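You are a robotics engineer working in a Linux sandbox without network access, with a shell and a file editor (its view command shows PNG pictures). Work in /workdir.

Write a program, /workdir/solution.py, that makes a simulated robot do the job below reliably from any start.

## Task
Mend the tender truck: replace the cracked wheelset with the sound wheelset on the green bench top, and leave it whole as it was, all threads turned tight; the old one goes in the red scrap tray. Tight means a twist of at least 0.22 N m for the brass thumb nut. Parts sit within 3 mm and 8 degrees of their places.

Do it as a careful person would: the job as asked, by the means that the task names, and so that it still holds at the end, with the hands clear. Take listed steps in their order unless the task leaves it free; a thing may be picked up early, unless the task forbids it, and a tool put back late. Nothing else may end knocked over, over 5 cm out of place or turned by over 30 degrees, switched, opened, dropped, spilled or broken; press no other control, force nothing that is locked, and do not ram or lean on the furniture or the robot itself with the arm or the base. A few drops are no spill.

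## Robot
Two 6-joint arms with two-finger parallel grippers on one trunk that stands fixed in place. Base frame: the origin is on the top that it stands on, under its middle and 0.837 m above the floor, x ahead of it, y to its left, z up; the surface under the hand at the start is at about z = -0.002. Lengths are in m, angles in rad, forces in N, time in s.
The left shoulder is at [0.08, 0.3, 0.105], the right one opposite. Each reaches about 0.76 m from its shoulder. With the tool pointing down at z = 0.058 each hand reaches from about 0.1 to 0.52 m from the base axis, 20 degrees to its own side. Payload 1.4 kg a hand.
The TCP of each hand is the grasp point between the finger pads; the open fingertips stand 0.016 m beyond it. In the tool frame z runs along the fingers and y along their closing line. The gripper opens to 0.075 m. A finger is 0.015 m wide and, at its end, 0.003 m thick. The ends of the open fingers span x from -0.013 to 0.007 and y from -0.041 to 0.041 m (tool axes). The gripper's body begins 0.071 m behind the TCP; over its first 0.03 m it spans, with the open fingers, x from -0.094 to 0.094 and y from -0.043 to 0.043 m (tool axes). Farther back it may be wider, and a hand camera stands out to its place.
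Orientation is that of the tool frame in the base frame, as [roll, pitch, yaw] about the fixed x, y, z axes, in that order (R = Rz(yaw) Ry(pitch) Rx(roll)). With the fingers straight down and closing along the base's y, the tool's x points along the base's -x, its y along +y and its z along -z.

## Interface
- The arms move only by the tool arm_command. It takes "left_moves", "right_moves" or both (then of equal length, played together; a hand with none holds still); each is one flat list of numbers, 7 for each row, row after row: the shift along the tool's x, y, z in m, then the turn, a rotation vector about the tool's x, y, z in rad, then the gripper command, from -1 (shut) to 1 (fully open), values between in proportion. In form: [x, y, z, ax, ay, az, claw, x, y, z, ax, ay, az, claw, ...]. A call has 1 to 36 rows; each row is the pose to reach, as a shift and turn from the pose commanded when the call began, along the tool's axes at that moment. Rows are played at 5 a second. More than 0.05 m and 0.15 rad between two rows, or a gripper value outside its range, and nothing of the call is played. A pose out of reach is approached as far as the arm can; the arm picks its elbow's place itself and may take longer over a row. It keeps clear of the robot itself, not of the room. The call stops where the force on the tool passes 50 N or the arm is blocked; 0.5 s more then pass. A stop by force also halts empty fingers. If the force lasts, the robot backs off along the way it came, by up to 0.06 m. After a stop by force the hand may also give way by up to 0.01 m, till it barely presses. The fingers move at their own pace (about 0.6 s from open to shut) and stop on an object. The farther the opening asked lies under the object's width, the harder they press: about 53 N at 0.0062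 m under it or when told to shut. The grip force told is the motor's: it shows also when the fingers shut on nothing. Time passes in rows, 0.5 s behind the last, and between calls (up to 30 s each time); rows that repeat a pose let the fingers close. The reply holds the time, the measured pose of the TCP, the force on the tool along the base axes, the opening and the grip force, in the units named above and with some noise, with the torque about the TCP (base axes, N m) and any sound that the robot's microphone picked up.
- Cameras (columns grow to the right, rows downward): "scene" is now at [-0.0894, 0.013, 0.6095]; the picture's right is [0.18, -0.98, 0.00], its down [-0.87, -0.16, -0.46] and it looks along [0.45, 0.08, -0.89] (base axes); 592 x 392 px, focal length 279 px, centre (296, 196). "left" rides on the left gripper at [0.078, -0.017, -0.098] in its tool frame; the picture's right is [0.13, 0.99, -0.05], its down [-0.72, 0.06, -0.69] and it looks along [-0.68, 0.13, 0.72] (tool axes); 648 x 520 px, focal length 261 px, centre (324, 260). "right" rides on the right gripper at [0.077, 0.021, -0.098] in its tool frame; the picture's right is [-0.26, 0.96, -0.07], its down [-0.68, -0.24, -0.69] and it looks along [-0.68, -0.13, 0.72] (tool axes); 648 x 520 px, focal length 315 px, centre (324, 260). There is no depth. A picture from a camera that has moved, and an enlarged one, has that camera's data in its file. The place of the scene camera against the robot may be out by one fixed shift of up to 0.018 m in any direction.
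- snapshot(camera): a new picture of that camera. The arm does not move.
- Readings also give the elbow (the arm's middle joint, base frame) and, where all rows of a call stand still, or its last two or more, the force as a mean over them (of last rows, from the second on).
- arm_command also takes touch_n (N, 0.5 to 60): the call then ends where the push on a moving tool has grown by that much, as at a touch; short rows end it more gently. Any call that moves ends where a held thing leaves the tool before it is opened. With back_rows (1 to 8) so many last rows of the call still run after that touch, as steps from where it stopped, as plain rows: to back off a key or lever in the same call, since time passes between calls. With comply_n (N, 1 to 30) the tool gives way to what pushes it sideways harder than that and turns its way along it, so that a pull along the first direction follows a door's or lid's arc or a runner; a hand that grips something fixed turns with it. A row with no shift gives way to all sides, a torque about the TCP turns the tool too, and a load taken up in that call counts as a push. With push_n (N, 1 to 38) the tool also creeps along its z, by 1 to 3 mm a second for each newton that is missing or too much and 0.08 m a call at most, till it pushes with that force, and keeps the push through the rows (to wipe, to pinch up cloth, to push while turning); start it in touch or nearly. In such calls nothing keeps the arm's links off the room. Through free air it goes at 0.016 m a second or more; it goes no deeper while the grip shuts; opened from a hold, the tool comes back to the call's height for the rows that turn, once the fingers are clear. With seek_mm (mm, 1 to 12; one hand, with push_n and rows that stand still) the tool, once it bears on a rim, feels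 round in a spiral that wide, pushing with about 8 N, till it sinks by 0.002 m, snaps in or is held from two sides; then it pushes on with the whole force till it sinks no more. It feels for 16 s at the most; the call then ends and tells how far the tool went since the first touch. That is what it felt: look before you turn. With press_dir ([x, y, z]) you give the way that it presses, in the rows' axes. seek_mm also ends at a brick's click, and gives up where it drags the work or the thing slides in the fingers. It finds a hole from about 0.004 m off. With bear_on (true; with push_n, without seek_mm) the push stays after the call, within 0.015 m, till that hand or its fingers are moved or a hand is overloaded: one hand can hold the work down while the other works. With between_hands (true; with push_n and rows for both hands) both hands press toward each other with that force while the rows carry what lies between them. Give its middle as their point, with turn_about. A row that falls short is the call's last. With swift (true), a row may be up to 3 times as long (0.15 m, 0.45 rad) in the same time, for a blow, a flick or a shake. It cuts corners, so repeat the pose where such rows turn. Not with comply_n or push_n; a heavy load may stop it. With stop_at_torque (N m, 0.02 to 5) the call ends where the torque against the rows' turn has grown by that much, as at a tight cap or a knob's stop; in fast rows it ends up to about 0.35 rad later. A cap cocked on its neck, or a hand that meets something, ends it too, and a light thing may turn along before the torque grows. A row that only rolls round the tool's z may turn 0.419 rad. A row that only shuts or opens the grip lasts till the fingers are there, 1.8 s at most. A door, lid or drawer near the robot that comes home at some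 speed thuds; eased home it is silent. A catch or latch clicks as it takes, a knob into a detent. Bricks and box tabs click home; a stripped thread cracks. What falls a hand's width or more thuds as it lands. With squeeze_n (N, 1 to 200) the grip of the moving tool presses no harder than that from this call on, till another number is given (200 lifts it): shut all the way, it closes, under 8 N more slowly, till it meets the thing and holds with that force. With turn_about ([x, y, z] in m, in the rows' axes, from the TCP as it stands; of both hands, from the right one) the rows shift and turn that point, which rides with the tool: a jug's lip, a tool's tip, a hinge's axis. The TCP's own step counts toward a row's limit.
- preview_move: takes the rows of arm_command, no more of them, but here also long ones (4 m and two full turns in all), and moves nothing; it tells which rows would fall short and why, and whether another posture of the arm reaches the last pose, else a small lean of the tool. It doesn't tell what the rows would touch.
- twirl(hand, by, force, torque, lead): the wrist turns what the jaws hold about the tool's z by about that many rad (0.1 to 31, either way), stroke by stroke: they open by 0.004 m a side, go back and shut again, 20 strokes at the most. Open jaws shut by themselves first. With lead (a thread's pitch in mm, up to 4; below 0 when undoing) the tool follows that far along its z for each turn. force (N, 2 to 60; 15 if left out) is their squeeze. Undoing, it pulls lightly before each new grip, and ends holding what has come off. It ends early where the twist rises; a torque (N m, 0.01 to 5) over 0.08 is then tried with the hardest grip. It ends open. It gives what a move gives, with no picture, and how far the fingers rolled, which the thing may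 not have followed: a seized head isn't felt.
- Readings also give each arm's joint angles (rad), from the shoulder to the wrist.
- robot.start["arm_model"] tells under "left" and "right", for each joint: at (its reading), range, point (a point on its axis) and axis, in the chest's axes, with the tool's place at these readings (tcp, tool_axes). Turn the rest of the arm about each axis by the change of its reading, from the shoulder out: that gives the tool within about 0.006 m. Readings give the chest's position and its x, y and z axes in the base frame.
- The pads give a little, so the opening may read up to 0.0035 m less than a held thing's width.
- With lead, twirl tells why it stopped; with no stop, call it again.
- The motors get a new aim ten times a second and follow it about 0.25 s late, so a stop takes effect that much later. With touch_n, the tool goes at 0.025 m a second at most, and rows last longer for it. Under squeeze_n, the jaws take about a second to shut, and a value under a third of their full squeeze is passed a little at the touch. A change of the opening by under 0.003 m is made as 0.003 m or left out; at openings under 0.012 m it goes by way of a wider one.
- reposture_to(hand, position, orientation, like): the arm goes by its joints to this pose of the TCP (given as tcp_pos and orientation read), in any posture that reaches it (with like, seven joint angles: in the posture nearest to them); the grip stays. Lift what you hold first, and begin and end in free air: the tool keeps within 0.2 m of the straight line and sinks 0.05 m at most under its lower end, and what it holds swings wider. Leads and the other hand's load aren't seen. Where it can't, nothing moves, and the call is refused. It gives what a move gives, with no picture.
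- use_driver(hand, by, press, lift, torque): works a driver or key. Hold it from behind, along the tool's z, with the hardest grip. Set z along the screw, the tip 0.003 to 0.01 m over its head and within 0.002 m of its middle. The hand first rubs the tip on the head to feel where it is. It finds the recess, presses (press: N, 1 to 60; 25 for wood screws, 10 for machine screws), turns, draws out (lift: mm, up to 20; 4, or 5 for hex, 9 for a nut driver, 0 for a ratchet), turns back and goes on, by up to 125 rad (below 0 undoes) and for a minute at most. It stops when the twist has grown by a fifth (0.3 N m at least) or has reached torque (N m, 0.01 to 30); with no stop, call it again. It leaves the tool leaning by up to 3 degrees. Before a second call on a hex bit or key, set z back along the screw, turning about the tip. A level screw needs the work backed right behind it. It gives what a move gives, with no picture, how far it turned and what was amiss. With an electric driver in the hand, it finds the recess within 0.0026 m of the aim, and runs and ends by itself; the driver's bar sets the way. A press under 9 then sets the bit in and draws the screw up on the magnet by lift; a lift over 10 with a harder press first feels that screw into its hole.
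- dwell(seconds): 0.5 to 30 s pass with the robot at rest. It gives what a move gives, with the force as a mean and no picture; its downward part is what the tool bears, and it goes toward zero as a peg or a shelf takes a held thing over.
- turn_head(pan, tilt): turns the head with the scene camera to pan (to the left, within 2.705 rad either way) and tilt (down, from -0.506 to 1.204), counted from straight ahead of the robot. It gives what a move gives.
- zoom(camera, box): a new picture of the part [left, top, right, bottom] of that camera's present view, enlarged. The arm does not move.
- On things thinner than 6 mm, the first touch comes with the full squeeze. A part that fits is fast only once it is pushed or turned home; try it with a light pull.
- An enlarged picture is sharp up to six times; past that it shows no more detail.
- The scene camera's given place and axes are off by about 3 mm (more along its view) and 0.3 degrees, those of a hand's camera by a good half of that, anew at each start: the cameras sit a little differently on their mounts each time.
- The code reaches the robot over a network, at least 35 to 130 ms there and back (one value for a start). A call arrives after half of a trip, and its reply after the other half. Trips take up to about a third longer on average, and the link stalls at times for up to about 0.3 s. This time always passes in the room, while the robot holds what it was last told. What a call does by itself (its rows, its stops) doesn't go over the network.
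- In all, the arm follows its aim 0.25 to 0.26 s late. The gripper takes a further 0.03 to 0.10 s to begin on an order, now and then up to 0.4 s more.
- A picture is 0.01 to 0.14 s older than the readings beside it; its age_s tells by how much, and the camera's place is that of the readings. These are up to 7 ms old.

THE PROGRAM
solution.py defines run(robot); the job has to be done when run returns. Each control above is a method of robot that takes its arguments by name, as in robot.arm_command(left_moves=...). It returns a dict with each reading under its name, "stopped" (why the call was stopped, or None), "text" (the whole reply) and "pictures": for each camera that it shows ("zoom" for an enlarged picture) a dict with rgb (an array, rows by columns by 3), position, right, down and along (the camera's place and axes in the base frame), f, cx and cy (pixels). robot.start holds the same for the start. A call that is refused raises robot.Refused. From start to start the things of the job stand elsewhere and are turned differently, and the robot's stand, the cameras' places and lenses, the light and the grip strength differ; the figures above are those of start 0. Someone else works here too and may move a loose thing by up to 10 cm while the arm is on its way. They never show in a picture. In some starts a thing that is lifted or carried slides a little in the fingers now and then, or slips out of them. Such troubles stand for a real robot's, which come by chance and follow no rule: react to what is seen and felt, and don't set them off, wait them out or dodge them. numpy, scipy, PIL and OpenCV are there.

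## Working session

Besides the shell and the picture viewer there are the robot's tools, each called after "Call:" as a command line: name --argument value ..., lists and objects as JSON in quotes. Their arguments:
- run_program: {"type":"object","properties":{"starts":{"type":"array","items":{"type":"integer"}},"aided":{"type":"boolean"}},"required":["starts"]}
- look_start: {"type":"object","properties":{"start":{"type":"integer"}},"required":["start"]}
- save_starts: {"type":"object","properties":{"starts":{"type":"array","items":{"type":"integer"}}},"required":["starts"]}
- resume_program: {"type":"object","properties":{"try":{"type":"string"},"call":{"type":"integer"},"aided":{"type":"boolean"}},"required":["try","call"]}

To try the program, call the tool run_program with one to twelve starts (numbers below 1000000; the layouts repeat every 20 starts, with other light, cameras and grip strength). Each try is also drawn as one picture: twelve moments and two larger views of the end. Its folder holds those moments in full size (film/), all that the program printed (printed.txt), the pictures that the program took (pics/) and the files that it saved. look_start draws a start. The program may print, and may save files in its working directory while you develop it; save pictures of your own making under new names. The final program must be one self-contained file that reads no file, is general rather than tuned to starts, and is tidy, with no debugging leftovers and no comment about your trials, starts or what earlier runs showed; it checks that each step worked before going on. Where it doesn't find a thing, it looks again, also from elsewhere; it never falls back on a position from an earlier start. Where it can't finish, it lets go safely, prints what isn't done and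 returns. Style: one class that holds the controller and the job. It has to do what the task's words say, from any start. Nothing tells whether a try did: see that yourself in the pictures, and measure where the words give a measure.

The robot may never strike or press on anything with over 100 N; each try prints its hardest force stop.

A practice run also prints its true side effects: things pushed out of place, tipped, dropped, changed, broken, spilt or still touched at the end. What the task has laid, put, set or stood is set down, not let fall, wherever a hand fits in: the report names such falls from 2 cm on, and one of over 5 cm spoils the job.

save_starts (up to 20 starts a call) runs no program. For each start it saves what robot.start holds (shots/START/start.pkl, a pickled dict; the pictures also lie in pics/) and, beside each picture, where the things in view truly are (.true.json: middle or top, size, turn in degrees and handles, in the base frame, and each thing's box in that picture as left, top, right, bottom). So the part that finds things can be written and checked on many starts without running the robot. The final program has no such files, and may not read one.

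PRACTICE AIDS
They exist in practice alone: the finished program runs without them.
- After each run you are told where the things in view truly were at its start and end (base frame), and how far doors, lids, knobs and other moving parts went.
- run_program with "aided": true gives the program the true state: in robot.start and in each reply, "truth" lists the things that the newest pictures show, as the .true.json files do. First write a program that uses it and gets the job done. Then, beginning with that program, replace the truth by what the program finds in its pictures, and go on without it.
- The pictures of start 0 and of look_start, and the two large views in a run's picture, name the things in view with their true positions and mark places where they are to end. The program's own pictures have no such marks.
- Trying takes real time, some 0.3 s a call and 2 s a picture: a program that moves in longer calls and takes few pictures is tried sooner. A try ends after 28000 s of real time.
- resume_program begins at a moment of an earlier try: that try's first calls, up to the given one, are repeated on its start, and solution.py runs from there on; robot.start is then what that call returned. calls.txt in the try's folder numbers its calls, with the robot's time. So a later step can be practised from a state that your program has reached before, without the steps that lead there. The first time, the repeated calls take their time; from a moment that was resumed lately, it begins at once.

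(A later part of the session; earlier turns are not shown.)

```bash
cd /workdir/dev && cat p2_vision.py p2_find.py
```

```text
class TruckMender:
    """The controller and the job."""

    def __init__(self, robot):
        self.robot = robot
        self.reading = robot.start
        self.random = np.random.default_rng(0)
        self.frames = {}
        self.scale = 1.0
        self.cov = np.array([[0.06**2]])
        self.lenses = dict(robot.start["pictures"])
        self.gains = dict.fromkeys(self.lenses, 1)
        self.arms = {}
        self.bare_room = np.zeros(BENCH_GRID.shape[:2])
        self.tall = self.bare_room > 0
        self.first_sight = self.tray_size = None
        self.setbacks = 0
        self.seats = {"truck": (0, 0, JIG_DEPTH), "nut": (0, 0, KEEPER_THICKNESS), "keeper": (0, 0, 0),
                      "cracked": (AXLE_X, 0, AXLE_Z), "sound": (-AXLE_X, 0, AXLE_Z)}
        self.place("plates", pose(), None, doubt(0, 0), PLATES)
        self.place("bench", pose((0, 0, -4 * MM)), None, doubt((0, 0, 4), 0))
        for hand in HANDS:
            read = self.read_pose(hand)
            mount = inverse(read) @ camera_pose(self.lenses[hand])
            chain = joint_chain(robot.start["arm_model"][hand], robot.start["chest position"])
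            self.arms[hand] = SimpleNamespace(chain=chain, mount=mount, read=read, aim=read, claw=1.0,
                                              trim=np.zeros(3), error=pose())
            self.place(hand, read, None, doubt(6, 2.5))
            self.place(hand + " camera", mount, hand, doubt(1.8, 0.17))
            self.place(hand + " arm", pose(), None, doubt(0, 0))

    # ------------------------------------------------------------ the belief

    def place(self, name, frame, parent, deviation, shape=None):
        """Put a thing at a pose in its parent's frame, forgetting what was known of it."""
        if name in self.frames:
            slot = self.frames[name].slot
        else:
            slot = slice(len(self.cov), len(self.cov) + 6)
            self.cov = np.pad(self.cov, (0, 6))
        self.frames[name] = SimpleNamespace(pose=frame, parent=parent, slot=slot,
                                            shape=SHAPES.get(name, shape))
        self.cov[slot] = self.cov[:, slot] = 0
        self.loosen(name, deviation)

    def loosen(self, name, deviation):
        slot = self.frames[name].slot
        self.cov[slot, slot] += np.diag(deviation**2)

    def seat(self, name, play=1):
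        """Take a thing to be in its seat."""
        parent = "jig" if name == "truck" else "truck"
        self.place(name, pose(np.multiply(self.seats[name], MM)), parent, play * SEAT_PLAY[name])

    def unsettle(self, name, play):
        """Allow for a thing having shifted a little since it was last seen."""
        frame = self.frames[name]
        if frame.parent in ("jig", "truck"):
            self.seat(name, play)
        elif name in HANDLING:
            loose = FOUND_PLAY if frame.parent is None else HANDLING[name].play
            self.place(name, frame.pose, frame.parent, play * (HELD_PLAY if frame.parent in HANDS else loose))

    def resting(self, name, turn):
        """The pose of a part that is turned by this matrix and has its lowest point at height zero."""
        return pose(-(SHAPES[name].edges[:, :3] @ turn[2]).min() * self.size(name) * UP, turn)

    def relative(self, name, parent):
        frame = inverse(self.world(parent)) @ self.world(name)
        return pose(frame[:3, 3] * MM / self.size(parent), frame[:3, :3])

    def size(self, name):
        """Metres for each unit of a thing's shape."""
        return MM * self.scale if name in SHAPES else MM

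    def lineage(self, name):
        return [] if name is None else [name] + self.lineage(self.frames[name].parent)

    def world(self, name):
        if name is None:
            return pose()
        frame = self.frames[name]
        shift = frame.pose[:3, 3] * self.size(frame.parent) / MM
        return self.world(frame.parent) @ pose(shift, frame.pose[:3, :3])

    def spot(self, name, point=(0, 0, 0), turn=(0, 0, 0)):
        """The pose in the base frame of a place on a thing."""
        return self.world(name) @ pose(np.multiply(point, self.size(name)), turn)

    def rim_points(self, name):
        return carry(self.world(name), SHAPES[name].edges[:, :3] * self.size(name))

    def things(self, but=None):
        """The known things of the job that no hand holds."""
        return [name for name, frame in self.frames.items()
                if name in SHAPES and name != but and frame.parent not in HANDS]

    def held(self, hand):
        return [name for name, frame in self.frames.items() if name in SHAPES and frame.parent == hand]

    def covered(self, points, but, margin):
        """Which points lie in or under a known thing that is grown by the margin."""
        under = np.zeros(len(points), bool)
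        for name in self.things(but):
            local = carry(inverse(self.world(name)), [*points, points[0] + 10 * UP]) / self.size(name)
            under |= hidden_by(SHAPES[name], local[:-1], local[-1], margin)
        return under

    def belief(self):
        frames = {name: SimpleNamespace(**vars(frame)) for name, frame in self.frames.items()}
        return SimpleNamespace(frames=frames, scale=self.scale, cov=self.cov.copy())

    def adopt(self, belief, change=None):
        """Take up a belief, altered by a change of the filter's state."""
        change = np.zeros(len(belief.cov)) if change is None else change
        self.scale, self.cov = belief.scale * np.exp(change[0]), belief.cov.copy()
        self.frames = {name: SimpleNamespace(**vars(f)) for name, f in belief.frames.items()}
        for frame in self.frames.values():
            shift, turn = change[frame.slot].reshape(2, 3)
            frame.pose = pose(frame.pose[:3, 3] + shift, (pose(turn=turn) @ frame.pose)[:3, :3])

    def read_pose(self, hand):
        turn = Rotation.from_euler("xyz", self.reading[hand + "_orientation"])
        return pose(self.reading[hand + "_tcp_pos"], turn.as_matrix())

    def follow(self, hand, read):
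        """Move the believed hand along with its reading; the reading's error drifts on the way."""
        arm, frame = self.arms[hand], self.frames[hand]
        shift, turn = read[:3, 3] - arm.read[:3, 3], read @ inverse(arm.read)
        frame.pose = pose(frame.pose[:3, 3] + shift, (turn @ frame.pose)[:3, :3])
        far, angle = np.linalg.norm(shift), np.linalg.norm(turn_of(turn))
        lean = np.linalg.norm(read[:3, 2] - arm.read[:3, 2])
        play = min(1, 0.15 + 200 * far + 30 * angle)
        self.loosen(hand, doubt(0.7 * play + 20 * far + 2 * angle + 5 * lean,
                                0.2 * play + 4 * far + 0.3 * angle + 1.5 * lean))
        arm.read = read

    # ------------------------------------------------------------ seeing

    def view(self, camera, middle=None, width=None):
        """Take a picture; with a point and a width in metres, an enlarged one of that place."""
        eye = camera + " camera"
        window = None
        if middle is not None:
            window = zoom_box(self.lenses[camera], carry(inverse(self.world(eye)), middle), width)
        if window:
            picture = self.robot.zoom(camera=camera, box=window)["pictures"]["zoom"]
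        else:
            picture = self.robot.snapshot(camera=camera)["pictures"][camera]
        if camera in HANDS:
            self.follow(camera, camera_pose(picture) @ inverse(self.arms[camera].mount))
        for hand, arm in self.arms.items():
            self.frames[hand].shape = gripper_shape(self.reading[hand + "_finger_gap"])
            self.frames[hand + " arm"].shape = arm_shape(arm, self.reading[hand + "_joint angles"])
        return SimpleNamespace(camera=camera, eye=eye, picture=picture,
                               image=np.float32(picture["rgb"] * self.gains[camera]))

    def balance(self, view):
        """Take the colour cast out of a camera's pictures, by the robot's own grey parts."""
        pixels = np.argwhere(view.picture["rgb"].max(2) < 250)[::37, ::-1]
        own = self.hidden(view, carry(self.world(view.eye), rays_through(view.picture, pixels)))
        greys = cv2.blur(view.picture["rgb"], (5, 5))[pixels[own, 1], pixels[own, 0]] + 4.0
        self.gains[view.camera] = np.median(greys.mean(1, keepdims=True) / greys, axis=0)

    def outline(self, view, names, alone=False):
        """The edge samples of these things that the view should show, with the rest or alone."""
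        camera = self.world(view.eye)
        points, steps, owners = [], [], []
        for name in names:
            frame, size = self.world(name), self.size(name)
            eye = carry(inverse(frame), camera[:3, 3]) / size
            edges = edges_seen_from(self.frames[name].shape, eye) * size
            points.append(carry(frame, edges[:, :3]))
            steps.append(edges[:, 3:] @ frame[:3, :3].T)
            owners += [name] * len(edges)
        points, steps = np.vstack(points), np.vstack(steps)
        local = carry(inverse(camera), points)
        pixels = project(view.picture, local)
        tangents = project(view.picture, local + steps @ camera[:3, :3]) - pixels
        lengths = np.linalg.norm(tangents, axis=1)
        limits = np.array(view.image.shape[1::-1]) - 5
        shown = np.flatnonzero((local[:, 2] > 0.02) & (lengths > 0.2)
                               & ((pixels > 4) & (pixels < limits)).all(1))
        owners = np.array(owners)
        shown = shown[~self.hidden(view, points[shown], owners[shown], names if alone else None)]
        return SimpleNamespace(points=points[shown], local=local[shown], pixels=pixels[shown],
                               normals=unit(tangents[shown])[:, ::-1] * [1, -1],
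                               lengths=lengths[shown], weights=np.minimum(lengths[shown] / 5, 1),
                               owners=owners[shown])

    def hidden(self, view, points, owners=None, names=None):
        """Which points lie behind the known things and the robot's parts, or behind those named."""
        eye = self.world(view.eye)[:3, 3]
        hidden = np.zeros(len(points), bool)
        for name in names or self.frames:
            frame = self.frames[name]
            if frame.shape and name != view.camera + " arm":
                back, size = inverse(self.world(name)), self.size(name)
                margin = -0.2 if name in SHAPES else 1.5 if name == view.camera else 4
                rows = ~hidden & ((owners != name) | (name not in HANDS))
                hidden[rows] = hidden_by(frame.shape, carry(back, points[rows]) / size,
                                         carry(back, eye) / size, margin)
        return hidden

    def jacobian(self, view, samples):
        """How the samples' pixels move with the filter's state: samples by 2 by state."""
        local = samples.local
        slope = np.concatenate([np.tile(np.eye(2), (len(local), 1, 1)),
                                -(local[:, :2] / local[:, 2:])[..., None]], axis=2)
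        slope = slope * (view.picture["f"] / local[:, 2:, None]) @ self.world(view.eye)[:3, :3].T
        result = np.zeros((len(local), 2, len(self.cov)))
        movers = [(view.eye, slice(None), -1)]
        movers += [(name, samples.owners == name, 1) for name in set(samples.owners)]
        for mover, rows, sign in movers:
            for name in self.lineage(mover):
                frame = self.frames[name]
                axes = sign * self.world(frame.parent)[:3, :3]
                lever = (samples.points[rows] - self.world(name)[:3, 3])[:, None]
                result[rows, :, frame.slot] += np.concatenate(
                    [slope[rows] @ axes, np.cross(lever, slope[rows]) @ axes], axis=2)
                if name in SHAPES:
                    result[rows, :, 0] = (slope[rows] * lever).sum(2)
        return result

    def search(self, view, names, cov):
        """The change of state, within this uncertainty, that best lays the things on edges."""
        samples = self.outline(view, names)
        if len(samples.points) < 12:
            return np.zeros(len(cov))
        some = self.random.permutation(len(samples.points))[:400]
        pixels, normals, weights = samples.pixels[some], samples.normals[some], samples.weights[some]
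        root = matrix_root(cov)
        motion = self.jacobian(view, samples)[some] @ root
        across = np.einsum("ni,nij->nj", normals, motion)
        modes = np.linalg.svd(across, full_matrices=False)[2][:12].T
        motion, across = np.float32(motion @ modes), across @ modes
        blur = np.percentile(np.linalg.norm(across, axis=1), 95)
        if blur < 1.2:
            return np.zeros(len(cov))

        def settle(guess):
            for tolerance in np.minimum((3, 2.5, 2, 1.5, 1.2), blur):
                offsets, trust, _ = nearest_edges(view.image, pixels + motion @ guess, normals, tolerance)
                weighted = across.T * trust * weights / (2 * tolerance) ** 2
                guess = guess + np.linalg.solve(weighted @ across + np.eye(len(guess)),
                                                weighted @ offsets - guess)
            hits = nearest_edges(view.image, pixels + motion @ guess, normals, 1)[2]
            return hits @ weights / weights.sum() - 0.003 * guess @ guess, tuple(guess)

        maps, sway = edge_maps(view.image), np.percentile(np.abs(across), 90, axis=0) + 1e-6
        leaders, step, spread = np.zeros((1, len(sway))), 1.2 * np.minimum(1, 4 * sway / blur), blur / 4
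        for _ in range(2 + int(1.5 * np.log2(blur))):
            spread = max(spread, 1.3)
            guesses = self.random.choice(leaders, 1000) + step * self.random.normal(size=(1000, len(sway)))
            guesses = np.vstack([leaders, guesses])
            placings = np.float32(pixels) + np.tensordot(np.float32(guesses), motion, (1, 2))
            scores = edge_support(maps, placings, normals, weights, spread) - 0.002 * (guesses**2).sum(1)
            leaders = []
            while len(leaders) < 12 and np.isfinite(scores.max()):
                leaders.append(guesses[scores.argmax()])
                scores[np.linalg.norm((guesses - leaders[-1]) * sway, axis=1) < 2.5 * spread] = -np.inf
            step, spread = np.minimum(1.2 * spread / sway, 0.5), 0.75 * spread
        return root @ modes @ max(map(settle, [np.zeros(len(sway)), *leaders[:8]]))[1]

    def fit(self, views, names):
        """Update the belief from these views; tell for each thing what share of its edges is hit."""
        prior = self.belief()
        root, cov = matrix_root(prior.cov), prior.cov
        change = np.zeros(len(cov))
        for count, newest in enumerate(views, 1):
            for width in (1, 0.4):
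                change = change + self.search(newest, names, width**2 * cov)
                self.adopt(prior, change)
            for tolerance in (2, 1.4, 1, 0.8):
                self.adopt(prior, change)
                information, pull, tally = np.eye(len(cov)), np.zeros(len(cov)), []
                for view in views[:count]:
                    samples = self.outline(view, names)
                    if len(samples.points) < 6:
                        continue
                    offsets, trust, hits = nearest_edges(view.image, samples.pixels, samples.normals, tolerance)
                    trust *= unrivalled(samples.pixels, samples.normals, samples.lengths, offsets)
                    across = np.einsum("ni,nij->nj", samples.normals, self.jacobian(view, samples))
                    weighted = (across @ root).T * trust * samples.weights / (1.6 * tolerance) ** 2
                    information += weighted @ across @ root
                    pull += weighted @ (offsets + across @ change)
                    tally.append((samples, hits))
                change = root @ np.linalg.solve(information, pull)
            cov = root @ np.linalg.solve(information, root.T)
            self.adopt(prior, change)
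        self.cov = cov
        return {name: sum((s.weights * hits) @ (s.owners == name) for s, hits in tally)
                / max(sum(s.weights @ (s.owners == name) for s, _ in tally), 10) for name in names}

    # ------------------------------------------------------------ finding things

    def set_up_head(self, pan, tilt):
        """Aim the head at the bench, and place its camera by the robot's own base plates."""
        self.note(self.robot.turn_head(pan=pan, tilt=tilt))
        self.lenses["scene"] = self.robot.snapshot(camera="scene")["pictures"]["scene"]
        self.place("scene camera", camera_pose(self.lenses["scene"]), None, doubt(11, 0.3))
        self.balance(self.view("scene"))
        views = [self.view("scene", (0.06, side * 0.3, 0), 0.32) for side in SIDES]
        for view in views:
            red, green, blue = np.moveaxis(view.image, 2, 0)
            greenness = cv2.GaussianBlur((green - red) / (green + red + blue + 30), (0, 0), 0.7)
            view.image = np.dstack([600 * greenness.clip(0, np.percentile(greenness, 65))] * 3)
        before = self.belief()
        if self.fit(views, ["plates"])["plates"] < 0.5:
            self.adopt(before)

    def bench_height(self):
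        return self.world("bench")[2, 3]

    def from_above(self, view, height=0.0):
        """A view's colours, laid on the bench grid at this height over the bench."""
        points = BENCH_GRID + (self.bench_height() + height) * UP
        pixels = project(view.picture, carry(inverse(self.world(view.eye)), points))
        return cv2.remap(view.image, pixels.astype(np.float32), None, cv2.INTER_LINEAR)

    def points_at(self, view, pixels, height):
        """The points at this height that a view shows in these pixels."""
        camera = self.world(view.eye)
        rays = rays_through(view.picture, pixels) @ camera[:3, :3].T
        return camera[:3, 3] + rays * (height - camera[2, 3]) / rays[..., 2:].clip(None, -0.01)

    def find_truck(self):
        """Find the truck in its jig: a wooden oblong on the green that bears out the model."""
        top = colour_masks(self.from_above(self.view("scene"), 0.02))
        offsets = np.stack(np.meshgrid(*[np.arange(-64, 65) * CELL] * 2, indexing="ij"), axis=-1)
        headings, scores = np.arange(-180, 0, 5) * DEG, []
        for heading in headings:
            beyond = (np.abs(offsets @ pose(turn=heading * UP)[:2, :2]) - (0.115, 0.055)).max(2)
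            inner, ring = beyond < 0, (beyond > 0.005) & (beyond < 0.025)
            scores.append(cv2.filter2D(np.float32(top.warm & ~top.red), -1, inner / inner.sum())
                          + cv2.filter2D(np.float32(top.green), -1, 0.6 * ring / ring.sum()))
        best, headings = np.max(scores, axis=0), headings[np.argmax(scores, axis=0)]
        before = self.belief()
        for _ in range(5):
            cell = np.unravel_index(best.argmax(), best.shape)
            best[np.linalg.norm(BENCH_GRID - BENCH_GRID[cell], axis=2) < 0.02] = 0
            self.place("jig", pose(BENCH_GRID[cell], headings[cell] * UP), "bench",
                       doubt((8, 8, 0.3), (0, 0, 3)))
            for name in ASSEMBLY:
                self.seat(name)
            close = self.view("scene", self.spot("truck", (0, 0, -20))[:3, 3], 0.3)
            shares = self.fit([close], ["jig", *ASSEMBLY])
            if min(shares["jig"], shares["keeper"]) > 0.7:
                return self.pick_out_cracked(close)
            self.adopt(before)
        return False

    def redness(self, view, name):
        """How red the reddest quarter of a wheelset's visible treads is."""
        rim = spokes(np.array([0, 1, 0]), 22.5, 40)
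        treads = np.vstack([rim + (0, side * 37, 0) for side in SIDES])
        seen = view.image[self.pixels_of(view, carry(self.world(name), treads * self.size(name)))] + 4
        return np.percentile([1, *seen[:, 0] / seen[:, 1]], 75)

    def pixels_of(self, view, points):
        """The rows and columns at which the view shows these points, as far as it does."""
        local = carry(inverse(self.world(view.eye)), points[~self.hidden(view, points)])
        pixels = np.round(project(view.picture, local)).astype(int)[:, ::-1]
        return tuple(pixels[((pixels >= 0) & (pixels < view.image.shape[:2])).all(1)].T)

    def pick_out_cracked(self, view):
        """The cracked wheelset is the one with red bands."""
        lead = self.redness(view, "cracked") - self.redness(view, "sound")
        if lead < 0:
            for table in (self.frames, self.seats):
                table["cracked"], table["sound"] = table["sound"], table["cracked"]
        self.seats["spare"] = self.seats["cracked"]
        return abs(lead) > 0.5

    def find_tray(self):
        """Find the red tray; its frame lies on its floor, with y along its length."""
        red = np.uint8(colour_masks(self.from_above(self.view("scene"), 0.015)).red)
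        red = cv2.morphologyEx(red, cv2.MORPH_OPEN, np.ones((5, 5), np.uint8))
        patches = cv2.findContours(red, cv2.RETR_EXTERNAL, cv2.CHAIN_APPROX_SIMPLE)[0]
        patch = max(patches, key=cv2.contourArea, default=None)
        if patch is None or cv2.contourArea(patch) * CELL**2 < 0.008:
            return False
        corners = cv2.boxPoints(cv2.minAreaRect(patch))[:, ::-1] * CELL + BENCH_GRID[0, 0, :2]
        across, along = sorted(np.diff(corners[:3], axis=0), key=np.linalg.norm)
        self.tray_size = np.linalg.norm([across, along], axis=1)
        self.place("tray", pose((*corners.mean(0), 0.004), np.arctan2(*across[::-1]) * UP), "bench",
                   doubt(0, 0))
        return True

    def explained(self, view):
        """Which cells of the bench grid the view shows known things in front of."""
        coarse = BENCH_GRID[2::4, 2::4] + self.bench_height() * UP
        known = self.hidden(view, coarse.reshape(-1, 3)).reshape(coarse.shape[:2])
        return grown(np.kron(known, np.ones((4, 4))), 0.01)

    def survey(self):
        """Map where the bench is bare, and where something large stands on it that may be tall."""
        view = self.view("scene")
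        floor = colour_masks(self.from_above(view))
        plates = (np.abs(BENCH_GRID[..., :2]) < (0.12, 0.42)).all(2)
        low = density(floor.green | floor.red | plates | self.explained(view), 0.005) > 0.5
        self.bare_room, self.tall = room_within(floor.green), grown(~grown(low, 0.045), 0.045)

    def ground(self, but=None):
        """The height of what stands on, or close by, each cell of the bench grid."""
        heights = np.float32(self.bench_height() + LOW_THINGS * (self.bare_room == 0))
        for name in self.things(but):
            points = self.rim_points(name)
            np.maximum.at(heights, grid_cells(points), points[:, 2])
        return cv2.dilate(heights, disc(0.015))

    def strange_wood(self):
        """The cells of the bench grid with unexplained wood on them, amid the green."""
        view = self.view("scene")
        self.first_sight = self.from_above(view)
        floor = colour_masks(self.first_sight)
        return (floor.warm & ~self.explained(view) & ~grown(floor.red, 0.012)
                & (density(floor.green, 0.07) > 0.2))

    def newcomers(self, name, near):
        """The cells of the bench grid where a part may be: what is on them is new, or near this point."""
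        floor = self.from_above(self.view("scene"))
        changed = np.abs(cv2.GaussianBlur(floor - self.first_sight, (0, 0), 1)).max(2) > 22
        nearby = np.linalg.norm((BENCH_GRID - near)[..., :2], axis=2) < 0.1
        colours = colour_masks(floor)
        alike = grown(colours.brass, 0.005) if name == "nut" else ~colours.green
        return (changed | nearby) & alike & ~grown(self.tall, 0.02)

    def guesses(self, name, view, mask, middle, tumbled):
        """Poses near a point at which a part would explain many edges in the mask, the best first."""
        maps, back = edge_maps(view.image, mask), inverse(self.world(view.eye))
        centres = np.float32(5 * np.argwhere((mask & ~colour_masks(view.image).green)[::5, ::5])[:, ::-1])
        guesses = []
        for heading in np.linspace(0, 2 * np.pi, 1501 if tumbled else 75, endpoint=False):
            roll = self.random.normal(0, self.random.choice((0.1, 0.4, 1.5)))
            pitch, height = self.random.uniform(-0.85, 0.85) ** 3, 0.08 * self.random.random() ** 2
            turn = Rotation.from_euler("xyz", (tumbled * roll, tumbled * pitch, heading)).as_matrix()
            guess = pose((*middle[:2], self.bench_height() + tumbled * height)) @ self.resting(name, turn)
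            self.place(name, guess, None, doubt(0, 0))
            samples = self.outline(view, [name], alone=True)
            spots = self.points_at(view, centres, guess[2, 3])
            near = np.linalg.norm(spots - guess[:3, 3], axis=1) < 0.075
            if len(samples.points) > 12 and near.any():
                some = self.random.permutation(len(samples.points))[:90]
                template = samples.pixels[some] - project(view.picture, carry(back, guess[:3, 3]))
                support = edge_support(maps, centres[near, None] + np.float32(template),
                                       samples.normals[some], samples.weights[some], 3)
                guesses.append((support.max() * stoutness(template), pose(spots[near][support.argmax()], turn)))
        return [guess for _, guess in sorted(guesses, key=itemgetter(0), reverse=True)]

    def likeness(self, name, view, mask):
        """Fit a part to a view, and tell how well it shows there within the mask."""
        share = self.fit([view], [name])[name]
        shown, whole = (self.outline(view, [name], alone) for alone in (False, True))
        if len(shown.points) < 12:
            return 0.0
        if name in WHEELSETS and (self.redness(view, name) > 1.7) != (name == "cracked"):
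            return 0.0
        columns, rows = np.int32(shown.pixels).T
        return share * stoutness(shown.pixels) * min(1, 1.2 * mask[rows, columns].sum() / len(whole.points))

    def unclaimed(self, name, view, suspects):
        """The pixels that show these cells of the bench grid, less those on the edges of other things."""
        pixels = np.moveaxis(np.indices(view.image.shape[:2])[::-1], 0, -1)
        mask = np.uint8(suspects[grid_cells(self.points_at(view, pixels, self.bench_height()))])
        if name == "nut":
            mask &= cv2.dilate(np.uint8(colour_masks(view.image).brass), np.ones((25, 25), np.uint8))
        known = self.outline(view, self.things(name))
        halves = known.normals[:, ::-1] * [-0.5, 0.5] * known.lengths[:, None]
        strokes = np.stack([known.pixels - halves, known.pixels + halves], axis=1)
        return cv2.polylines(mask, list(np.int32(strokes + 0.5)), False, 0, 3) > 0

    def hunt(self, name, view, middle, suspects, tumbled):
        """Look for a part near a point, lying level or anyhow; give the best likeness and its pose."""
        mask = self.unclaimed(name, view, suspects)
        play = doubt((4, 4, 8), 6) if tumbled else doubt((3, 3, 2.5), (1, 1, 3))
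        before, ground = self.belief(), self.ground(name)

        def assess(guess):
            for _ in range(2):
                self.place(name, guess, None, play)
                share, guess, rim = self.likeness(name, view, mask), self.world(name), self.rim_points(name)
                self.adopt(before)
            afloat = (rim[:, 2] - ground[grid_cells(rim)]).min()
            return share - 10 * max(afloat - 0.003, 0), guess

        tried = []
        for guess in self.guesses(name, view, mask, middle, tumbled):
            rivals = sum(np.linalg.norm((guess - other)[:2, 3]) < 0.012 for other in tried)
            if rivals < 4 and len(tried) < (16 if tumbled else 3):
                tried.append(guess)
        best = max([(0.0, None), *map(assess, tried)], key=itemgetter(0))
        for _ in range(16 if tumbled and best[0] > 0.45 else 0):
            ray = unit((best[1] - self.world(view.eye))[:3, 3])
            guess = pose(self.random.normal(0, 0.02) * ray) @ best[1] @ pose(turn=self.random.normal(0, 0.12, 3))
            best = max(best, assess(guess), key=itemgetter(0))
        self.adopt(before)
        return best

    def find(self, name, near, suspects, tumbled):
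        """Search these cells of the bench grid for a part, from the head and then from the hands."""
        self.place(name, pose(near - UP), None, doubt(0, 0))
        eye, middles = self.world("scene camera")[:3, 3], []
        scores = density(suspects, 0.012 if name == "nut" else 0.04)
        while scores.max() > 0.2:
            cell = BENCH_GRID[np.unravel_index(scores.argmax(), scores.shape)]
            scores[np.linalg.norm(BENCH_GRID - cell, axis=2) < 0.06] = 0
            middles.append(cell + 0.05 * (eye - cell))
        middles.sort(key=lambda middle: np.linalg.norm(middle - near))
        best = (0.55, None)
        for camera, middle in [*product(["scene"], middles[:12]), *product(HANDS, [near])]:
            if camera in HANDS and not self.peer(camera, middle):
                continue
            view, region = self.view(camera, middle, 0.28), grown(suspects, 0.1 if camera in HANDS else 0.015)
            for anyhow in {False, tumbled}:
                merit, guess = self.hunt(name, view, middle, region, anyhow)
                best = max(best, (merit - 0.4 * anyhow * np.linalg.norm(middle - near), guess), key=itemgetter(0))
            if best[0] > (0.65 if name in WHEELSETS else 0.82):
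                break
        if best[1] is None:
            return False
        sunk = self.bench_height() + (self.resting(name, best[1][:3, :3]) - best[1])[2, 3]
        ray = eye - best[1][:3, 3]
        self.place(name, pose(max(sunk, 0) * ray / ray[2]) @ best[1], None, FOUND_PLAY)
        return True
```

```bash
cd /workdir/dev && cat p1_geom.py p1_shapes.py p1_more.py
```

```text
"""Mend the tender truck: swap its cracked wheelset for the sound one.

The parts are tracked by fitting edge models to the cameras' pictures. One Kalman filter holds
their poses, their common size, and the errors of the arms' readings and of the camera mounts.
"""
from contextlib import suppress
from itertools import product
from operator import itemgetter
from types import SimpleNamespace

import cv2
import numpy as np
from scipy.spatial import ConvexHull, cKDTree
from scipy.spatial.transform import Rotation

MM = 1e-3
DEG = np.pi / 180
UP = np.array([0.0, 0.0, 1.0])
HANDS = ("left", "right")
SIDES = (-1, 1)
FINGERTIP = 0.016
DEAD_BANDS = np.array([3.5, 8, -12, 11, 5, 5]) * 1e-3
STROKE = 2.4
JAW_ROOM = 0.014
LOW_THINGS = 0.036
TILTS = (0, 8, 16, 24, 36, -8, -16, -24, -36)
CELL = 0.0025
BENCH_GRID = np.stack(np.meshgrid(np.arange(-0.1, 0.699, CELL), np.arange(-0.6, 0.6, CELL), 0,
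                                  indexing="ij"), axis=-1)[:, :, 0]


# ---------------------------------------------------------------- poses (4 x 4 matrices)

def pose(shift=(0, 0, 0), turn=(0, 0, 0)):
    """The pose with this origin and this rotation vector or matrix."""
    result = np.eye(4)
    result[:3, :3] = turn if np.ndim(turn) == 2 else cv2.Rodrigues(np.array(turn, float))[0]
    result[:3, 3] = shift
    return result


def inverse(frame):
    return pose(-frame[:3, :3].T @ frame[:3, 3], frame[:3, :3].T)


def carry(frame, points):
    return np.asarray(points) @ frame[:3, :3].T + frame[:3, 3]


def turn_of(frame):
    return Rotation.from_matrix(frame[:3, :3]).as_rotvec()


def angle_between(first, second):
    return np.linalg.norm(turn_of(first @ inverse(second)))


def differ(first, second, shift, turn):
    """Whether two poses are more than so many millimetres or degrees apart."""
    return np.linalg.norm((first - second)[:3, 3]) > shift * MM or angle_between(first, second) > turn * DEG


def doubt(shift, turn):
    """Six standard deviations, from millimetres and degrees (one for all axes, or three)."""
    return np.r_[np.ones(3) * shift * MM, np.ones(3) * turn * DEG] + 1e-6


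def raised(frame, height):
    return pose(height * UP) @ frame


def backed(tool, distance):
    return tool @ pose(-distance * UP)


def between(start, end, share):
    turn = pose(turn=share * turn_of(end @ inverse(start))) @ start
    return pose(start[:3, 3] + share * (end - start)[:3, 3], turn[:3, :3])


def grip_pose(tips, heading, tilt=0.0):
    """The tool pose with the fingertips at a point, facing a heading and tilted forward."""
    return backed(pose(tips, heading * UP) @ pose(turn=(0, np.pi - tilt, 0)), FINGERTIP)


def heading_of(frame, axis=0):
    return np.arctan2(frame[1, axis], frame[0, axis])


def unit(vectors):
    return vectors / np.maximum(np.linalg.norm(vectors, axis=-1, keepdims=True), 1e-12)


# ---------------------------------------------------------------- shapes (convex solids, in mm)

def solid(corners=None, edges=(), drum=None):
    """A convex solid: its bounding planes, its edge samples and, if round, its axis and radius."""
    planes = [] if corners is None else [np.unique(ConvexHull(corners).equations.round(6), axis=0)]
    return SimpleNamespace(planes=planes, edges=np.vstack([np.zeros((0, 6)), *edges]),
                           drums=[drum] if drum else [])


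def union(*solids):
    return SimpleNamespace(planes=[p for s in solids for p in s.planes],
                           edges=np.vstack([s.edges for s in solids]),
                           drums=[d for s in solids for d in s.drums])


def line(start, end):
    """Samples of a straight edge: each row is a point and the step to the next one."""
    start, end = np.asarray(start, float), np.asarray(end, float)
    count = 1 + int(np.linalg.norm(end - start) / np.pi)
    step = (end - start) / count
    points = start + np.outer(np.arange(count) + 0.5, step)
    return np.hstack([points, np.tile(step, (count, 1))])


def spokes(axis, radius, count):
    first = unit(np.cross(axis, [0.6, 0.7, 0.3]))
    second = np.cross(unit(axis), first)
    angle = np.arange(count)[:, None] * 2 * np.pi / count
    return radius * (np.cos(angle) * first + np.sin(angle) * second)


def circle(middle, radius, axis=UP):
    rim = spokes(axis, radius, max(14, int(2 * radius)))
    return np.hstack([rim + middle, np.cross(unit(axis), rim) * 2 * np.pi / len(rim)])


def loop(corners):
    return [line(a, b) for a, b in zip(corners, np.roll(corners, 1, 0))]


def prism(polygon, axis, low, high):
    below, above = (np.insert(np.array(polygon, float), axis, level, 1) for level in (low, high))
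    return solid(np.vstack([below, above]), [*loop(below), *loop(above), *map(line, below, above)])


def box(x0, x1, y0, y1, z0, z1):
    return prism([(x0, y0), (x1, y0), (x1, y1), (x0, y1)], 2, z0, z1)


def cylinder(start, end, radius):
    start, end = np.asarray(start, float), np.asarray(end, float)
    rim = spokes(end - start, radius, 20)
    return solid(np.vstack([start + rim, end + rim]),
                 [circle(middle, radius, end - start) for middle in (start, end)],
                 (start, end, radius))


def bare(shape):
    """The shape without its edges: it only hides what lies behind it."""
    return SimpleNamespace(planes=shape.planes, edges=shape.edges[:0], drums=[])


def slab(x0, x1, y0, y1, z0, z1):
    """A box of which only the top face stands out."""
    top = loop([(x0, y0, z1), (x1, y0, z1), (x1, y1, z1), (x0, y1, z1)])
    return union(bare(box(x0, x1, y0, y1, z0, z1)), solid(edges=top))


def peg(x, radius, tip_radius, height):
    return union(cylinder((x, 0, 0), (x, 0, height - 1.8), radius),
                 solid(edges=[circle((x, 0, height), tip_radius)]))


def edges_seen_from(shape, eye):
    """The sharp edges of a shape and the outlines of its round solids."""
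    edges = [shape.edges]
    for start, end, radius in shape.drums:
        axis = unit(end - start)
        out = eye - start - axis * ((eye - start) @ axis)
        cosine = radius / max(np.linalg.norm(out), 1e-9)
        if cosine < 1:
            for side in (-1, 1):
                spoke = cosine * unit(out) + side * np.sqrt(1 - cosine**2) * np.cross(axis, unit(out))
                edges.append(line(start + radius * spoke, end + radius * spoke))
    return np.vstack(edges)


def hidden_by(shape, points, eye, margin):
    """Which points the shape, grown by the margin, hides from the eye."""
    hidden = np.zeros(len(points), bool)
    for planes in shape.planes:
        depth = points @ planes[:, :3].T + planes[:, 3] - margin
        rate = (eye - points) @ planes[:, :3].T
        crossing = -depth / np.where(np.abs(rate) < 1e-9, 1e-9, rate)
        enter = np.where(rate <= -1e-9, crossing, 0).max(1).clip(0)
        hidden |= enter < np.where(rate > -1e-9, crossing, 1).min(1).clip(None, 1)
    return hidden


#SHAPES

# ---------------------------------------------------------------- pictures

def camera_pose(picture):
    axes = np.c_[picture["right"], picture["down"], picture["along"]]
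    return pose(picture["position"], Rotation.from_matrix(axes).as_matrix())


def project(picture, points):
    """Pixel indices of points that are given in the camera's axes."""
    centre = np.array([picture["cx"], picture["cy"]]) - 0.5
    return centre + picture["f"] * points[..., :2] / np.maximum(points[..., 2:], 1e-3)


def rays_through(picture, pixels):
    """The points, one metre ahead in the camera's axes, that these pixels show."""
    return np.insert((pixels - project(picture, UP)) / picture["f"], 2, 1, axis=-1)


def edge_peaks(image, pixels, normals, reach):
    """Offsets and strengths of the colour steps along each normal."""
    offsets = np.arange(-reach - 2, reach + 3)
    grid = pixels[:, None] + offsets[:, None] * normals[:, None]
    along = (normals[:, ::-1] * [-1, 1])[:, None]
    profile = sum(cv2.remap(image, (grid + k * along).astype(np.float32), None, cv2.INTER_CUBIC,
                            borderMode=cv2.BORDER_REPLICATE) for k in (-1.2, 0, 1.2)) / 3
    slope = np.linalg.norm(profile[:, 2:] - profile[:, :-2], axis=2) / 2
    before, here, after = slope[:, :-2], slope[:, 1:-1], slope[:, 2:]
    peak = (here > before) & (here >= after)
    peak &= here > 0.35 * cv2.dilate(slope, np.ones((1, 7), np.uint8))[:, 1:-1]
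    fraction = 0.5 * (after - before) / np.maximum(2 * here - before - after, 1e-6)
    return offsets[2:-2] + np.where(peak, fraction, 0), peak * here


def nearest_edges(image, pixels, normals, tolerance):
    """For each sample: the offset of its edge, the trust in it, and whether it is a close hit."""
    offsets, slopes = edge_peaks(image, pixels, normals, int(3 * tolerance + 1))
    trust = np.clip((slopes - 3) / 12, 0, 1) / (1 + (offsets / tolerance) ** 2) ** 2
    hit = np.clip((slopes - 2.5) / 4, 0, 1) * np.exp(-0.5 * (offsets / 0.9) ** 2)
    best = np.arange(len(pixels)), trust.argmax(1)
    return offsets[best], trust[best], hit.max(1)


def unrivalled(pixels, normals, lengths, offsets):
    """Which of the found steps lie nearer to their own sample than to a parallel edge."""
    found = pixels + offsets[:, None] * normals
    rivals = cKDTree(pixels).query(found, k=list(range(1, min(6, len(pixels)) + 1)))[1]
    apart = found[:, None] - pixels[rivals]
    across = np.abs((apart * normals[rivals]).sum(2))
    beside = np.linalg.norm(apart, axis=2) < 0.6 * lengths[rivals] + across
    parallel = np.abs((normals[:, None] * normals[rivals]).sum(2)) > 0.9
    return ~(beside & parallel & (across < np.abs(offsets)[:, None] - 0.3)).any(1)


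def edge_maps(image, mask=True):
    """For each of eight directions, how far each pixel is from an edge that faces that way."""
    smooth = cv2.GaussianBlur(image, (0, 0), 0.8)
    gx, gy = (cv2.Sobel(smooth, cv2.CV_32F, *order) for order in ((1, 0), (0, 1)))
    edges = cv2.Canny(gx.astype(np.int16), gy.astype(np.int16), 22, 48, L2gradient=True) > 0
    facing = np.arctan2(2 * (gx * gy).sum(2), (gx * gx - gy * gy).sum(2))
    maps = []
    for k in range(8):
        alike = edges & mask & (np.cos(facing - k * np.pi / 4) > np.cos(40 * DEG))
        maps.append(cv2.distanceTransform((~alike).astype(np.uint8), cv2.DIST_L2, 3))
    return np.minimum(maps, 200)


def edge_support(maps, pixels, normals, weights, spread):
    """How well each of many placings of the same samples lies on edges."""
    direction = np.round(np.arctan2(normals[:, 1], normals[:, 0]) * 8 / np.pi).astype(int) % 8
    height, width = maps.shape[1:]
    column, row = np.moveaxis(np.int32(pixels + 0.5), -1, 0)
    inside = (column >= 0) & (column < width) & (row >= 0) & (row < height)
    distances = maps.take((direction * height + row) * width + column, mode="clip")
    return np.where(inside, np.exp(-0.5 * (distances / spread) ** 2), 0.25) @ weights / weights.sum()
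# The kit's proportions; its true size is measured. The origin of the truck is the
# foot of the stud, with x along the truck. A wheelset's axle lies along its y.
KEEPER_LENGTH, KEEPER_WIDTH, KEEPER_THICKNESS = 140, 46, 9
NUT_HEIGHT, NUT_WIDTH, COLLAR_HEIGHT = 15, 26, 3
STUD_HEIGHT, DOWEL_HEIGHT = 19.4, 6.6
PITCH = 1
AXLE_X, AXLE_Z = 54, -5.4
FLANGE_RADIUS, WHEEL_INSIDE, WHEEL_OUTSIDE = 24.8, 28.9, 42
JIG_DEPTH = 55.5
WHEELSETS = ("cracked", "sound", "spare")
ASSEMBLY = ("truck", "nut", "keeper", "cracked", "sound")

WHEELSET = union(
    cylinder((0, -WHEEL_INSIDE, 0), (0, WHEEL_INSIDE, 0), 3),
    *[cylinder((0, side * inner, 0), (0, side * outer, 0), radius) for side in SIDES
      for inner, outer, radius in ((WHEEL_INSIDE, 31.9, FLANGE_RADIUS), (31.9, WHEEL_OUTSIDE, 22),
                                   (WHEEL_OUTSIDE, 43.9, 4.9))])
SHAPES = {
    "jig": union(
        box(-114.7, 114.7, -49.8, 49.8, 0, 7.3),
        *[box(end * 88.7, end * 99.7, -25.7, 25.7, 7.3, 19.1) for end in SIDES],
        *[box(end * 70.2, end * 87.8, side * 25.7, side * 36.7, 7.3, 17.1)
          for end in SIDES for side in SIDES]),
    "truck": union(
        box(-88, 88, -25, 25, -48.2, -40),
        slab(-26, 26, -17, 17, -40, 0),
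        *[slab(-48.8, 48.8, side * 17, side * 25, -9, 0) for side in SIDES],
        *[slab(end * 59.2, end * 71, side * 17, side * 25, -9, 0) for end in SIDES for side in SIDES],
        *[bare(prism([(-87, -40), (87, -40), (75, -9), (-75, -9)], 1, side * 17, side * 25))
          for side in SIDES],
        *[solid(edges=loop([(-20, y, -32), (20, y, -32), (20, y, -10), (-20, y, -10)]))
          for y in (-25, 25)],
        peg(0, 3, 2, STUD_HEIGHT), peg(-20, 2.5, 1.4, DOWEL_HEIGHT), peg(20, 2.5, 1.4, DOWEL_HEIGHT)),
    "keeper": union(
        box(-KEEPER_LENGTH / 2, KEEPER_LENGTH / 2, -KEEPER_WIDTH / 2, KEEPER_WIDTH / 2, 0, KEEPER_THICKNESS),
        solid(edges=[circle((x, 0, z), radius) for z in (0, KEEPER_THICKNESS)
                     for x, radius in ((-20, 2.75), (0, 3.3), (20, 2.75))])),
    "nut": union(cylinder(COLLAR_HEIGHT * UP, NUT_HEIGHT * UP, NUT_WIDTH / 2),
                 cylinder((0, 0, 0), COLLAR_HEIGHT * UP, 7),
                 solid(edges=[circle((0, 0, z), 2.9) for z in (0, NUT_HEIGHT)])),
    **dict.fromkeys(WHEELSETS, WHEELSET),
}

# The robot's own parts: the plates that its arms stand on, and its grippers.
PLATES = solid(edges=[line((xa, side * ya, 0), (xb, side * yb, 0)) for side in SIDES
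                      for xa, ya, xb, yb in ((102.5, 190, 102.5, 260), (17, 408.6, 70, 408.6),
                                             (16, 190, 16, 408), (17, 189.3, 102, 189.3))])


def gripper_shape(gap):
    """The gripper in the tool frame; its edges are the fingers' outline in the hand's camera."""
    tip = [(6, 0, 16), (-6, 0, 16), (6, 3, 16), (-6, 3, 16),
           (7, 0, -15), (-30, 0, -15), (7, 8, -15), (-30, 8, -15)]
    shank = [*tip[4:], (7, 0, -55), (7, 25, -55), (-60, 0, -55), (-60, 20, -55)]
    slide = [(x, y, z) for x in (-92, 7) for y in (0, 25) for z in (-55, -78)]
    outline = [((5, 0, 15.5), (-4, 0, 15.5)), ((-9.3, 0, 12), (-32.9, 0, -20)),
               ((6.5, 3.1, 10), (6.5, 7.5, -14)), ((6.5, 9.5, -18), (6.5, 22.8, -50))]
    out = np.array([0, gap / MM / 2, 0])
    fingers = []
    for side in SIDES:
        fingers += [solid((piece + out) * [1, side, 1]) for piece in (tip, shank, slide)]
        fingers.append(solid(edges=[line(*(ends + out) * [1, side, 1]) for ends in outline]))
    reach = max(45, out[1] + 26)
    return union(*fingers, bare(box(-92, 2, -reach, reach, -100, -69)))


def gripper_underside(gap):
    """Points of the fingers' slides and of the camera that come near to what lies below."""
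    slides = [(x, y, -55) for x in np.linspace(-94, 7, 9) for y in np.linspace(-1, 1, 9) * (gap / MM / 2 + 26)]
    camera = [(x, y, -80) for x in (60, 80, 105) for y in (-40, -20, 0, 20, 40)]
    return np.array(slides + camera) * MM


def finger_points(gap):
    """Points of the fingers' tips, with the room that they sweep in closing, and of their backs."""
    tips = [(x, y, z) for x, z in ((6, 16), (0, 16), (-6, 16), (-12, 8)) for y in (-4, 3)]
    backs = [(x, 7 + 17 * k, -55 * k) for k in np.linspace(0, 1, 7) for x in (9, -21 - 43 * k)]
    return np.array([(x, side * (gap / MM / 2 + y), z) for x, y, z in tips + backs for side in SIDES]) * MM


def holds(points, turn=(0, 0, 0), step=180):
    """Places on a part for the fingertips; the fingers come down their z and close along their y."""
    return [pose(point, np.multiply(turn, DEG)) @ pose(turn=heading * DEG * UP)
            for point in points for heading in range(0, 360, step)]


# For each part: its holds, its widths along its axes there, the turns with which it fits its seat,
# how far it has to go straight up from there, at what height it is clear of the truck, the room it
# takes up, and how surely it is laid down.
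WHEELSET_HANDLING = SimpleNamespace(
    holds=[*holds([(0, -35.5, 11), (0, 35.5, 11)]),
           *holds([(0, -26, 0)], (90, 0, 0), 30), *holds([(0, 26, 0)], (-90, 0, 0), 30)],
    widths=(2 * FLANGE_RADIUS, 13, 2 * FLANGE_RADIUS), turns=(0, 180), lift=12, clear=32,
    spine=[(0, -32, 0), (0, 32, 0)], play=doubt((2, 2, 2.5), (1, 0, 3)))
HANDLING = {
    "nut": SimpleNamespace(
        holds=[*holds([(0, 0, 3.5)], step=30), *holds([(0, 0, 12)], (180, 0, 0), 30),
               *holds([(-5, 0, 9)], (0, 90, 0))],
        widths=(NUT_WIDTH, NUT_WIDTH, NUT_HEIGHT), turns=range(0, 360, 30), lift=7, clear=7,
        spine=[(0, 0, 0)], play=doubt((2, 2, 0.5), (0.3, 0.3, 0))),
    "keeper": SimpleNamespace(
        holds=[hold for x in (0, -20, 20, -40, 40) for hold in (
            *holds([(x, 0, 2)]), *holds([(x, -9, 4.5)], (90, 0, 0)), *holds([(x, 9, 4.5)], (-90, 0, 0)))],
        widths=(KEEPER_LENGTH, KEEPER_WIDTH, KEEPER_THICKNESS), turns=[0], lift=22, clear=22,
        spine=[(-52, 0, 0), (0, 0, 0), (52, 0, 0)], play=doubt((2, 2, 0.5), (0.3, 0.3, 2))),
    **dict.fromkeys(WHEELSETS, WHEELSET_HANDLING),
}

# How far a part may be off between two looks: in the fingers, where it was found, or in its seat.
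HELD_PLAY, FOUND_PLAY = doubt(1, 1.5), doubt((3, 3, 4), 3)
SEAT_PLAY = {"truck": doubt((0.5, 0.7, 0.3), (0.4, 0.1, 0.3)),
             "nut": doubt((0.2, 0.2, 0.7), (0.3, 0.3, 0)), "keeper": doubt(0.2, (0.1, 0.1, 0.5)),
             **dict.fromkeys(WHEELSETS, doubt((0.3, 2, 0.3), (0.3, 0, 0.6)))}


def zoom_box(picture, middle, width):
    """The pixel box of this width in metres round a point in the camera's axes, if it is smaller."""
    whole = np.array(picture["rgb"].shape[1::-1])
    share = max(picture["f"] * width / max(middle[2], 0.01) / whole[0], 1 / 6)
    if share > 0.9:
        return None
    corner = np.clip(project(picture, middle) - share * whole / 2, 0, (1 - share) * whole)
    return [int(value) for value in (*corner, *(corner + share * whole))]


def colour_masks(rgb):
    """Which pixels are of the green bench, of something red, of wood or brass, and of brass alone."""
    red, green, blue = np.moveaxis(cv2.GaussianBlur(rgb.astype(np.float32), (0, 0), 0.8) + 4, 2, 0)
    return SimpleNamespace(green=(green > 1.08 * red) & (green > 0.97 * blue) & (red < 190),
                           red=(red > 1.8 * green) & (blue > 0.65 * green) & (red > 1.5 * blue),
                           warm=(red > 0.97 * green) & (red > 1.1 * blue),
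                           brass=(blue < 0.7 * green - 10) & (green > 0.62 * red) & (green < red))


def room_within(mask):
    """How far each cell of the bench grid is from the mask's border, specks aside."""
    mask = cv2.morphologyEx(np.uint8(mask), cv2.MORPH_CLOSE, np.ones((5, 5), np.uint8))
    return CELL * cv2.distanceTransform(mask, cv2.DIST_L2, 3)


def grid_cells(points):
    """The indices of these points in the bench grid."""
    cells = np.round((points - BENCH_GRID[0, 0])[..., :2] / CELL).astype(int)
    return tuple(np.moveaxis(cells.clip(0, np.array(BENCH_GRID.shape[:2]) - 1), -1, 0))


def disc(radius):
    return cv2.getStructuringElement(cv2.MORPH_ELLIPSE, (1 + 2 * round(radius / CELL),) * 2)


def grown(mask, radius):
    return cv2.dilate(np.uint8(mask), disc(radius)) > 0


def density(mask, radius):
    """The share of the mask within this radius of each cell of the bench grid."""
    return cv2.filter2D(np.float32(mask), -1, np.float32(disc(radius)) / disc(radius).sum())


def stoutness(pixels):
    """One for an outline that tells a part's shape, and less for a mere strip."""
    long, short = np.linalg.svd(pixels - pixels.mean(0), compute_uv=False)
    return min(1, 4 * short / long)


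def matrix_root(cov):
    values, vectors = np.linalg.eigh(cov)
    return vectors * np.sqrt(values.clip(0))


# ---------------------------------------------------------------- the arms' joints

def joint_chain(model, chest):
    used = np.linalg.norm(model["axis"], axis=1) > 0.5
    axes = Rotation.from_matrix(np.transpose(model["tool_axes"])).as_matrix()
    return SimpleNamespace(used=used, rest=np.array(model["at"])[used],
                           limits=np.array(model["range"])[used],
                           points=np.add(model["point"], chest)[used],
                           axes=unit(np.array(model["axis"])[used]),
                           tool=pose(np.add(model["tcp"], chest), axes))


def forward(chain, angles):
    """The tool's pose and the joints' points and axes at these angles."""
    frame, points, axes = pose(), [], []
    for point, axis, angle in zip(chain.points, chain.axes, angles - chain.rest):
        points.append(carry(frame, point))
        axes.append(frame[:3, :3] @ axis)
        turn = pose(turn=axis * angle)
        turn[:3, 3] = point - turn[:3, :3] @ point
        frame = frame @ turn
    return frame @ chain.tool, np.array(points), np.array(axes)


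def joint_angles(chain, target, margin=0.035):
    """The angles that reach a pose this far within the joints' limits, or None."""
    angles = chain.rest.copy()
    out = target[:3, 3] - chain.points[0]
    bearing = np.arctan2(out[1], out[0])
    heading = np.arctan2(-target[0, 1], target[1, 1]) - bearing
    angles[0] = bearing * chain.axes[0, 2]
    angles[-1] = np.arctan2(np.sin(heading), np.cos(heading)) * chain.axes[-1, 2]
    for _ in range(15):
        angles = np.clip(angles, chain.limits[:, 0] + margin, chain.limits[:, 1] - margin)
        tool, points, axes = forward(chain, angles)
        error = np.r_[target[:3, 3] - tool[:3, 3], 0.3 * turn_of(target @ inverse(tool))]
        if np.linalg.norm(error) < 0.3 * MM:
            return angles
        rates = np.hstack([np.cross(axes, tool[:3, 3] - points), 0.3 * axes])
        step = rates @ np.linalg.solve(rates.T @ rates + 1e-5 * np.eye(6), error)
        angles = angles + step * min(1, 0.5 / np.abs(step).max())
    return None


def strain(chain, targets):
    """A rough cost of these poses for an arm; infinite where they are plainly out of its reach."""
    x, y, _ = np.moveaxis(targets[..., :3, 3] - chain.points[0], -1, 0)
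    reach, off_other_arm = np.hypot(x, y), np.hypot(x, y + 2 * chain.points[0, 1])
    roll = np.abs(np.angle((targets[..., 1, 1] - 1j * targets[..., 0, 1]) / (x + 1j * y)))
    cost = (roll / 1.5) ** 4 + ((reach - 0.31) / 0.15) ** 2
    return np.where((roll < 2.3) & (reach > 0.12) & (reach < 0.66) & (off_other_arm > 0.19), cost, np.inf)


def claw_for(gap):
    return min(gap / 0.0375 - 1, 1)


def arm_shape(arm, angles):
    """The arm's links and its camera bracket in the base frame."""
    tool, joints, _ = forward(arm.chain, np.array(angles)[arm.chain.used])
    palm, root = carry(tool, [(-0.044, 0, -0.09), (-0.02, 0, -0.125)])
    lens, back = carry(tool @ arm.mount, [(0, 0, 0.005), (0, 0, -0.035)])
    links = [(joints[1], joints[2], 45), (joints[2], joints[3], 50), (joints[3], joints[4], 50),
             (joints[5], joints[3], 50), (palm, joints[5], 34), (root, back, 12), (lens, back, 20)]
    return union(*[solid(np.vstack([end / MM + spokes(b - a, radius, 8) for end in (a, b)]))
                   for a, b, radius in links])
```

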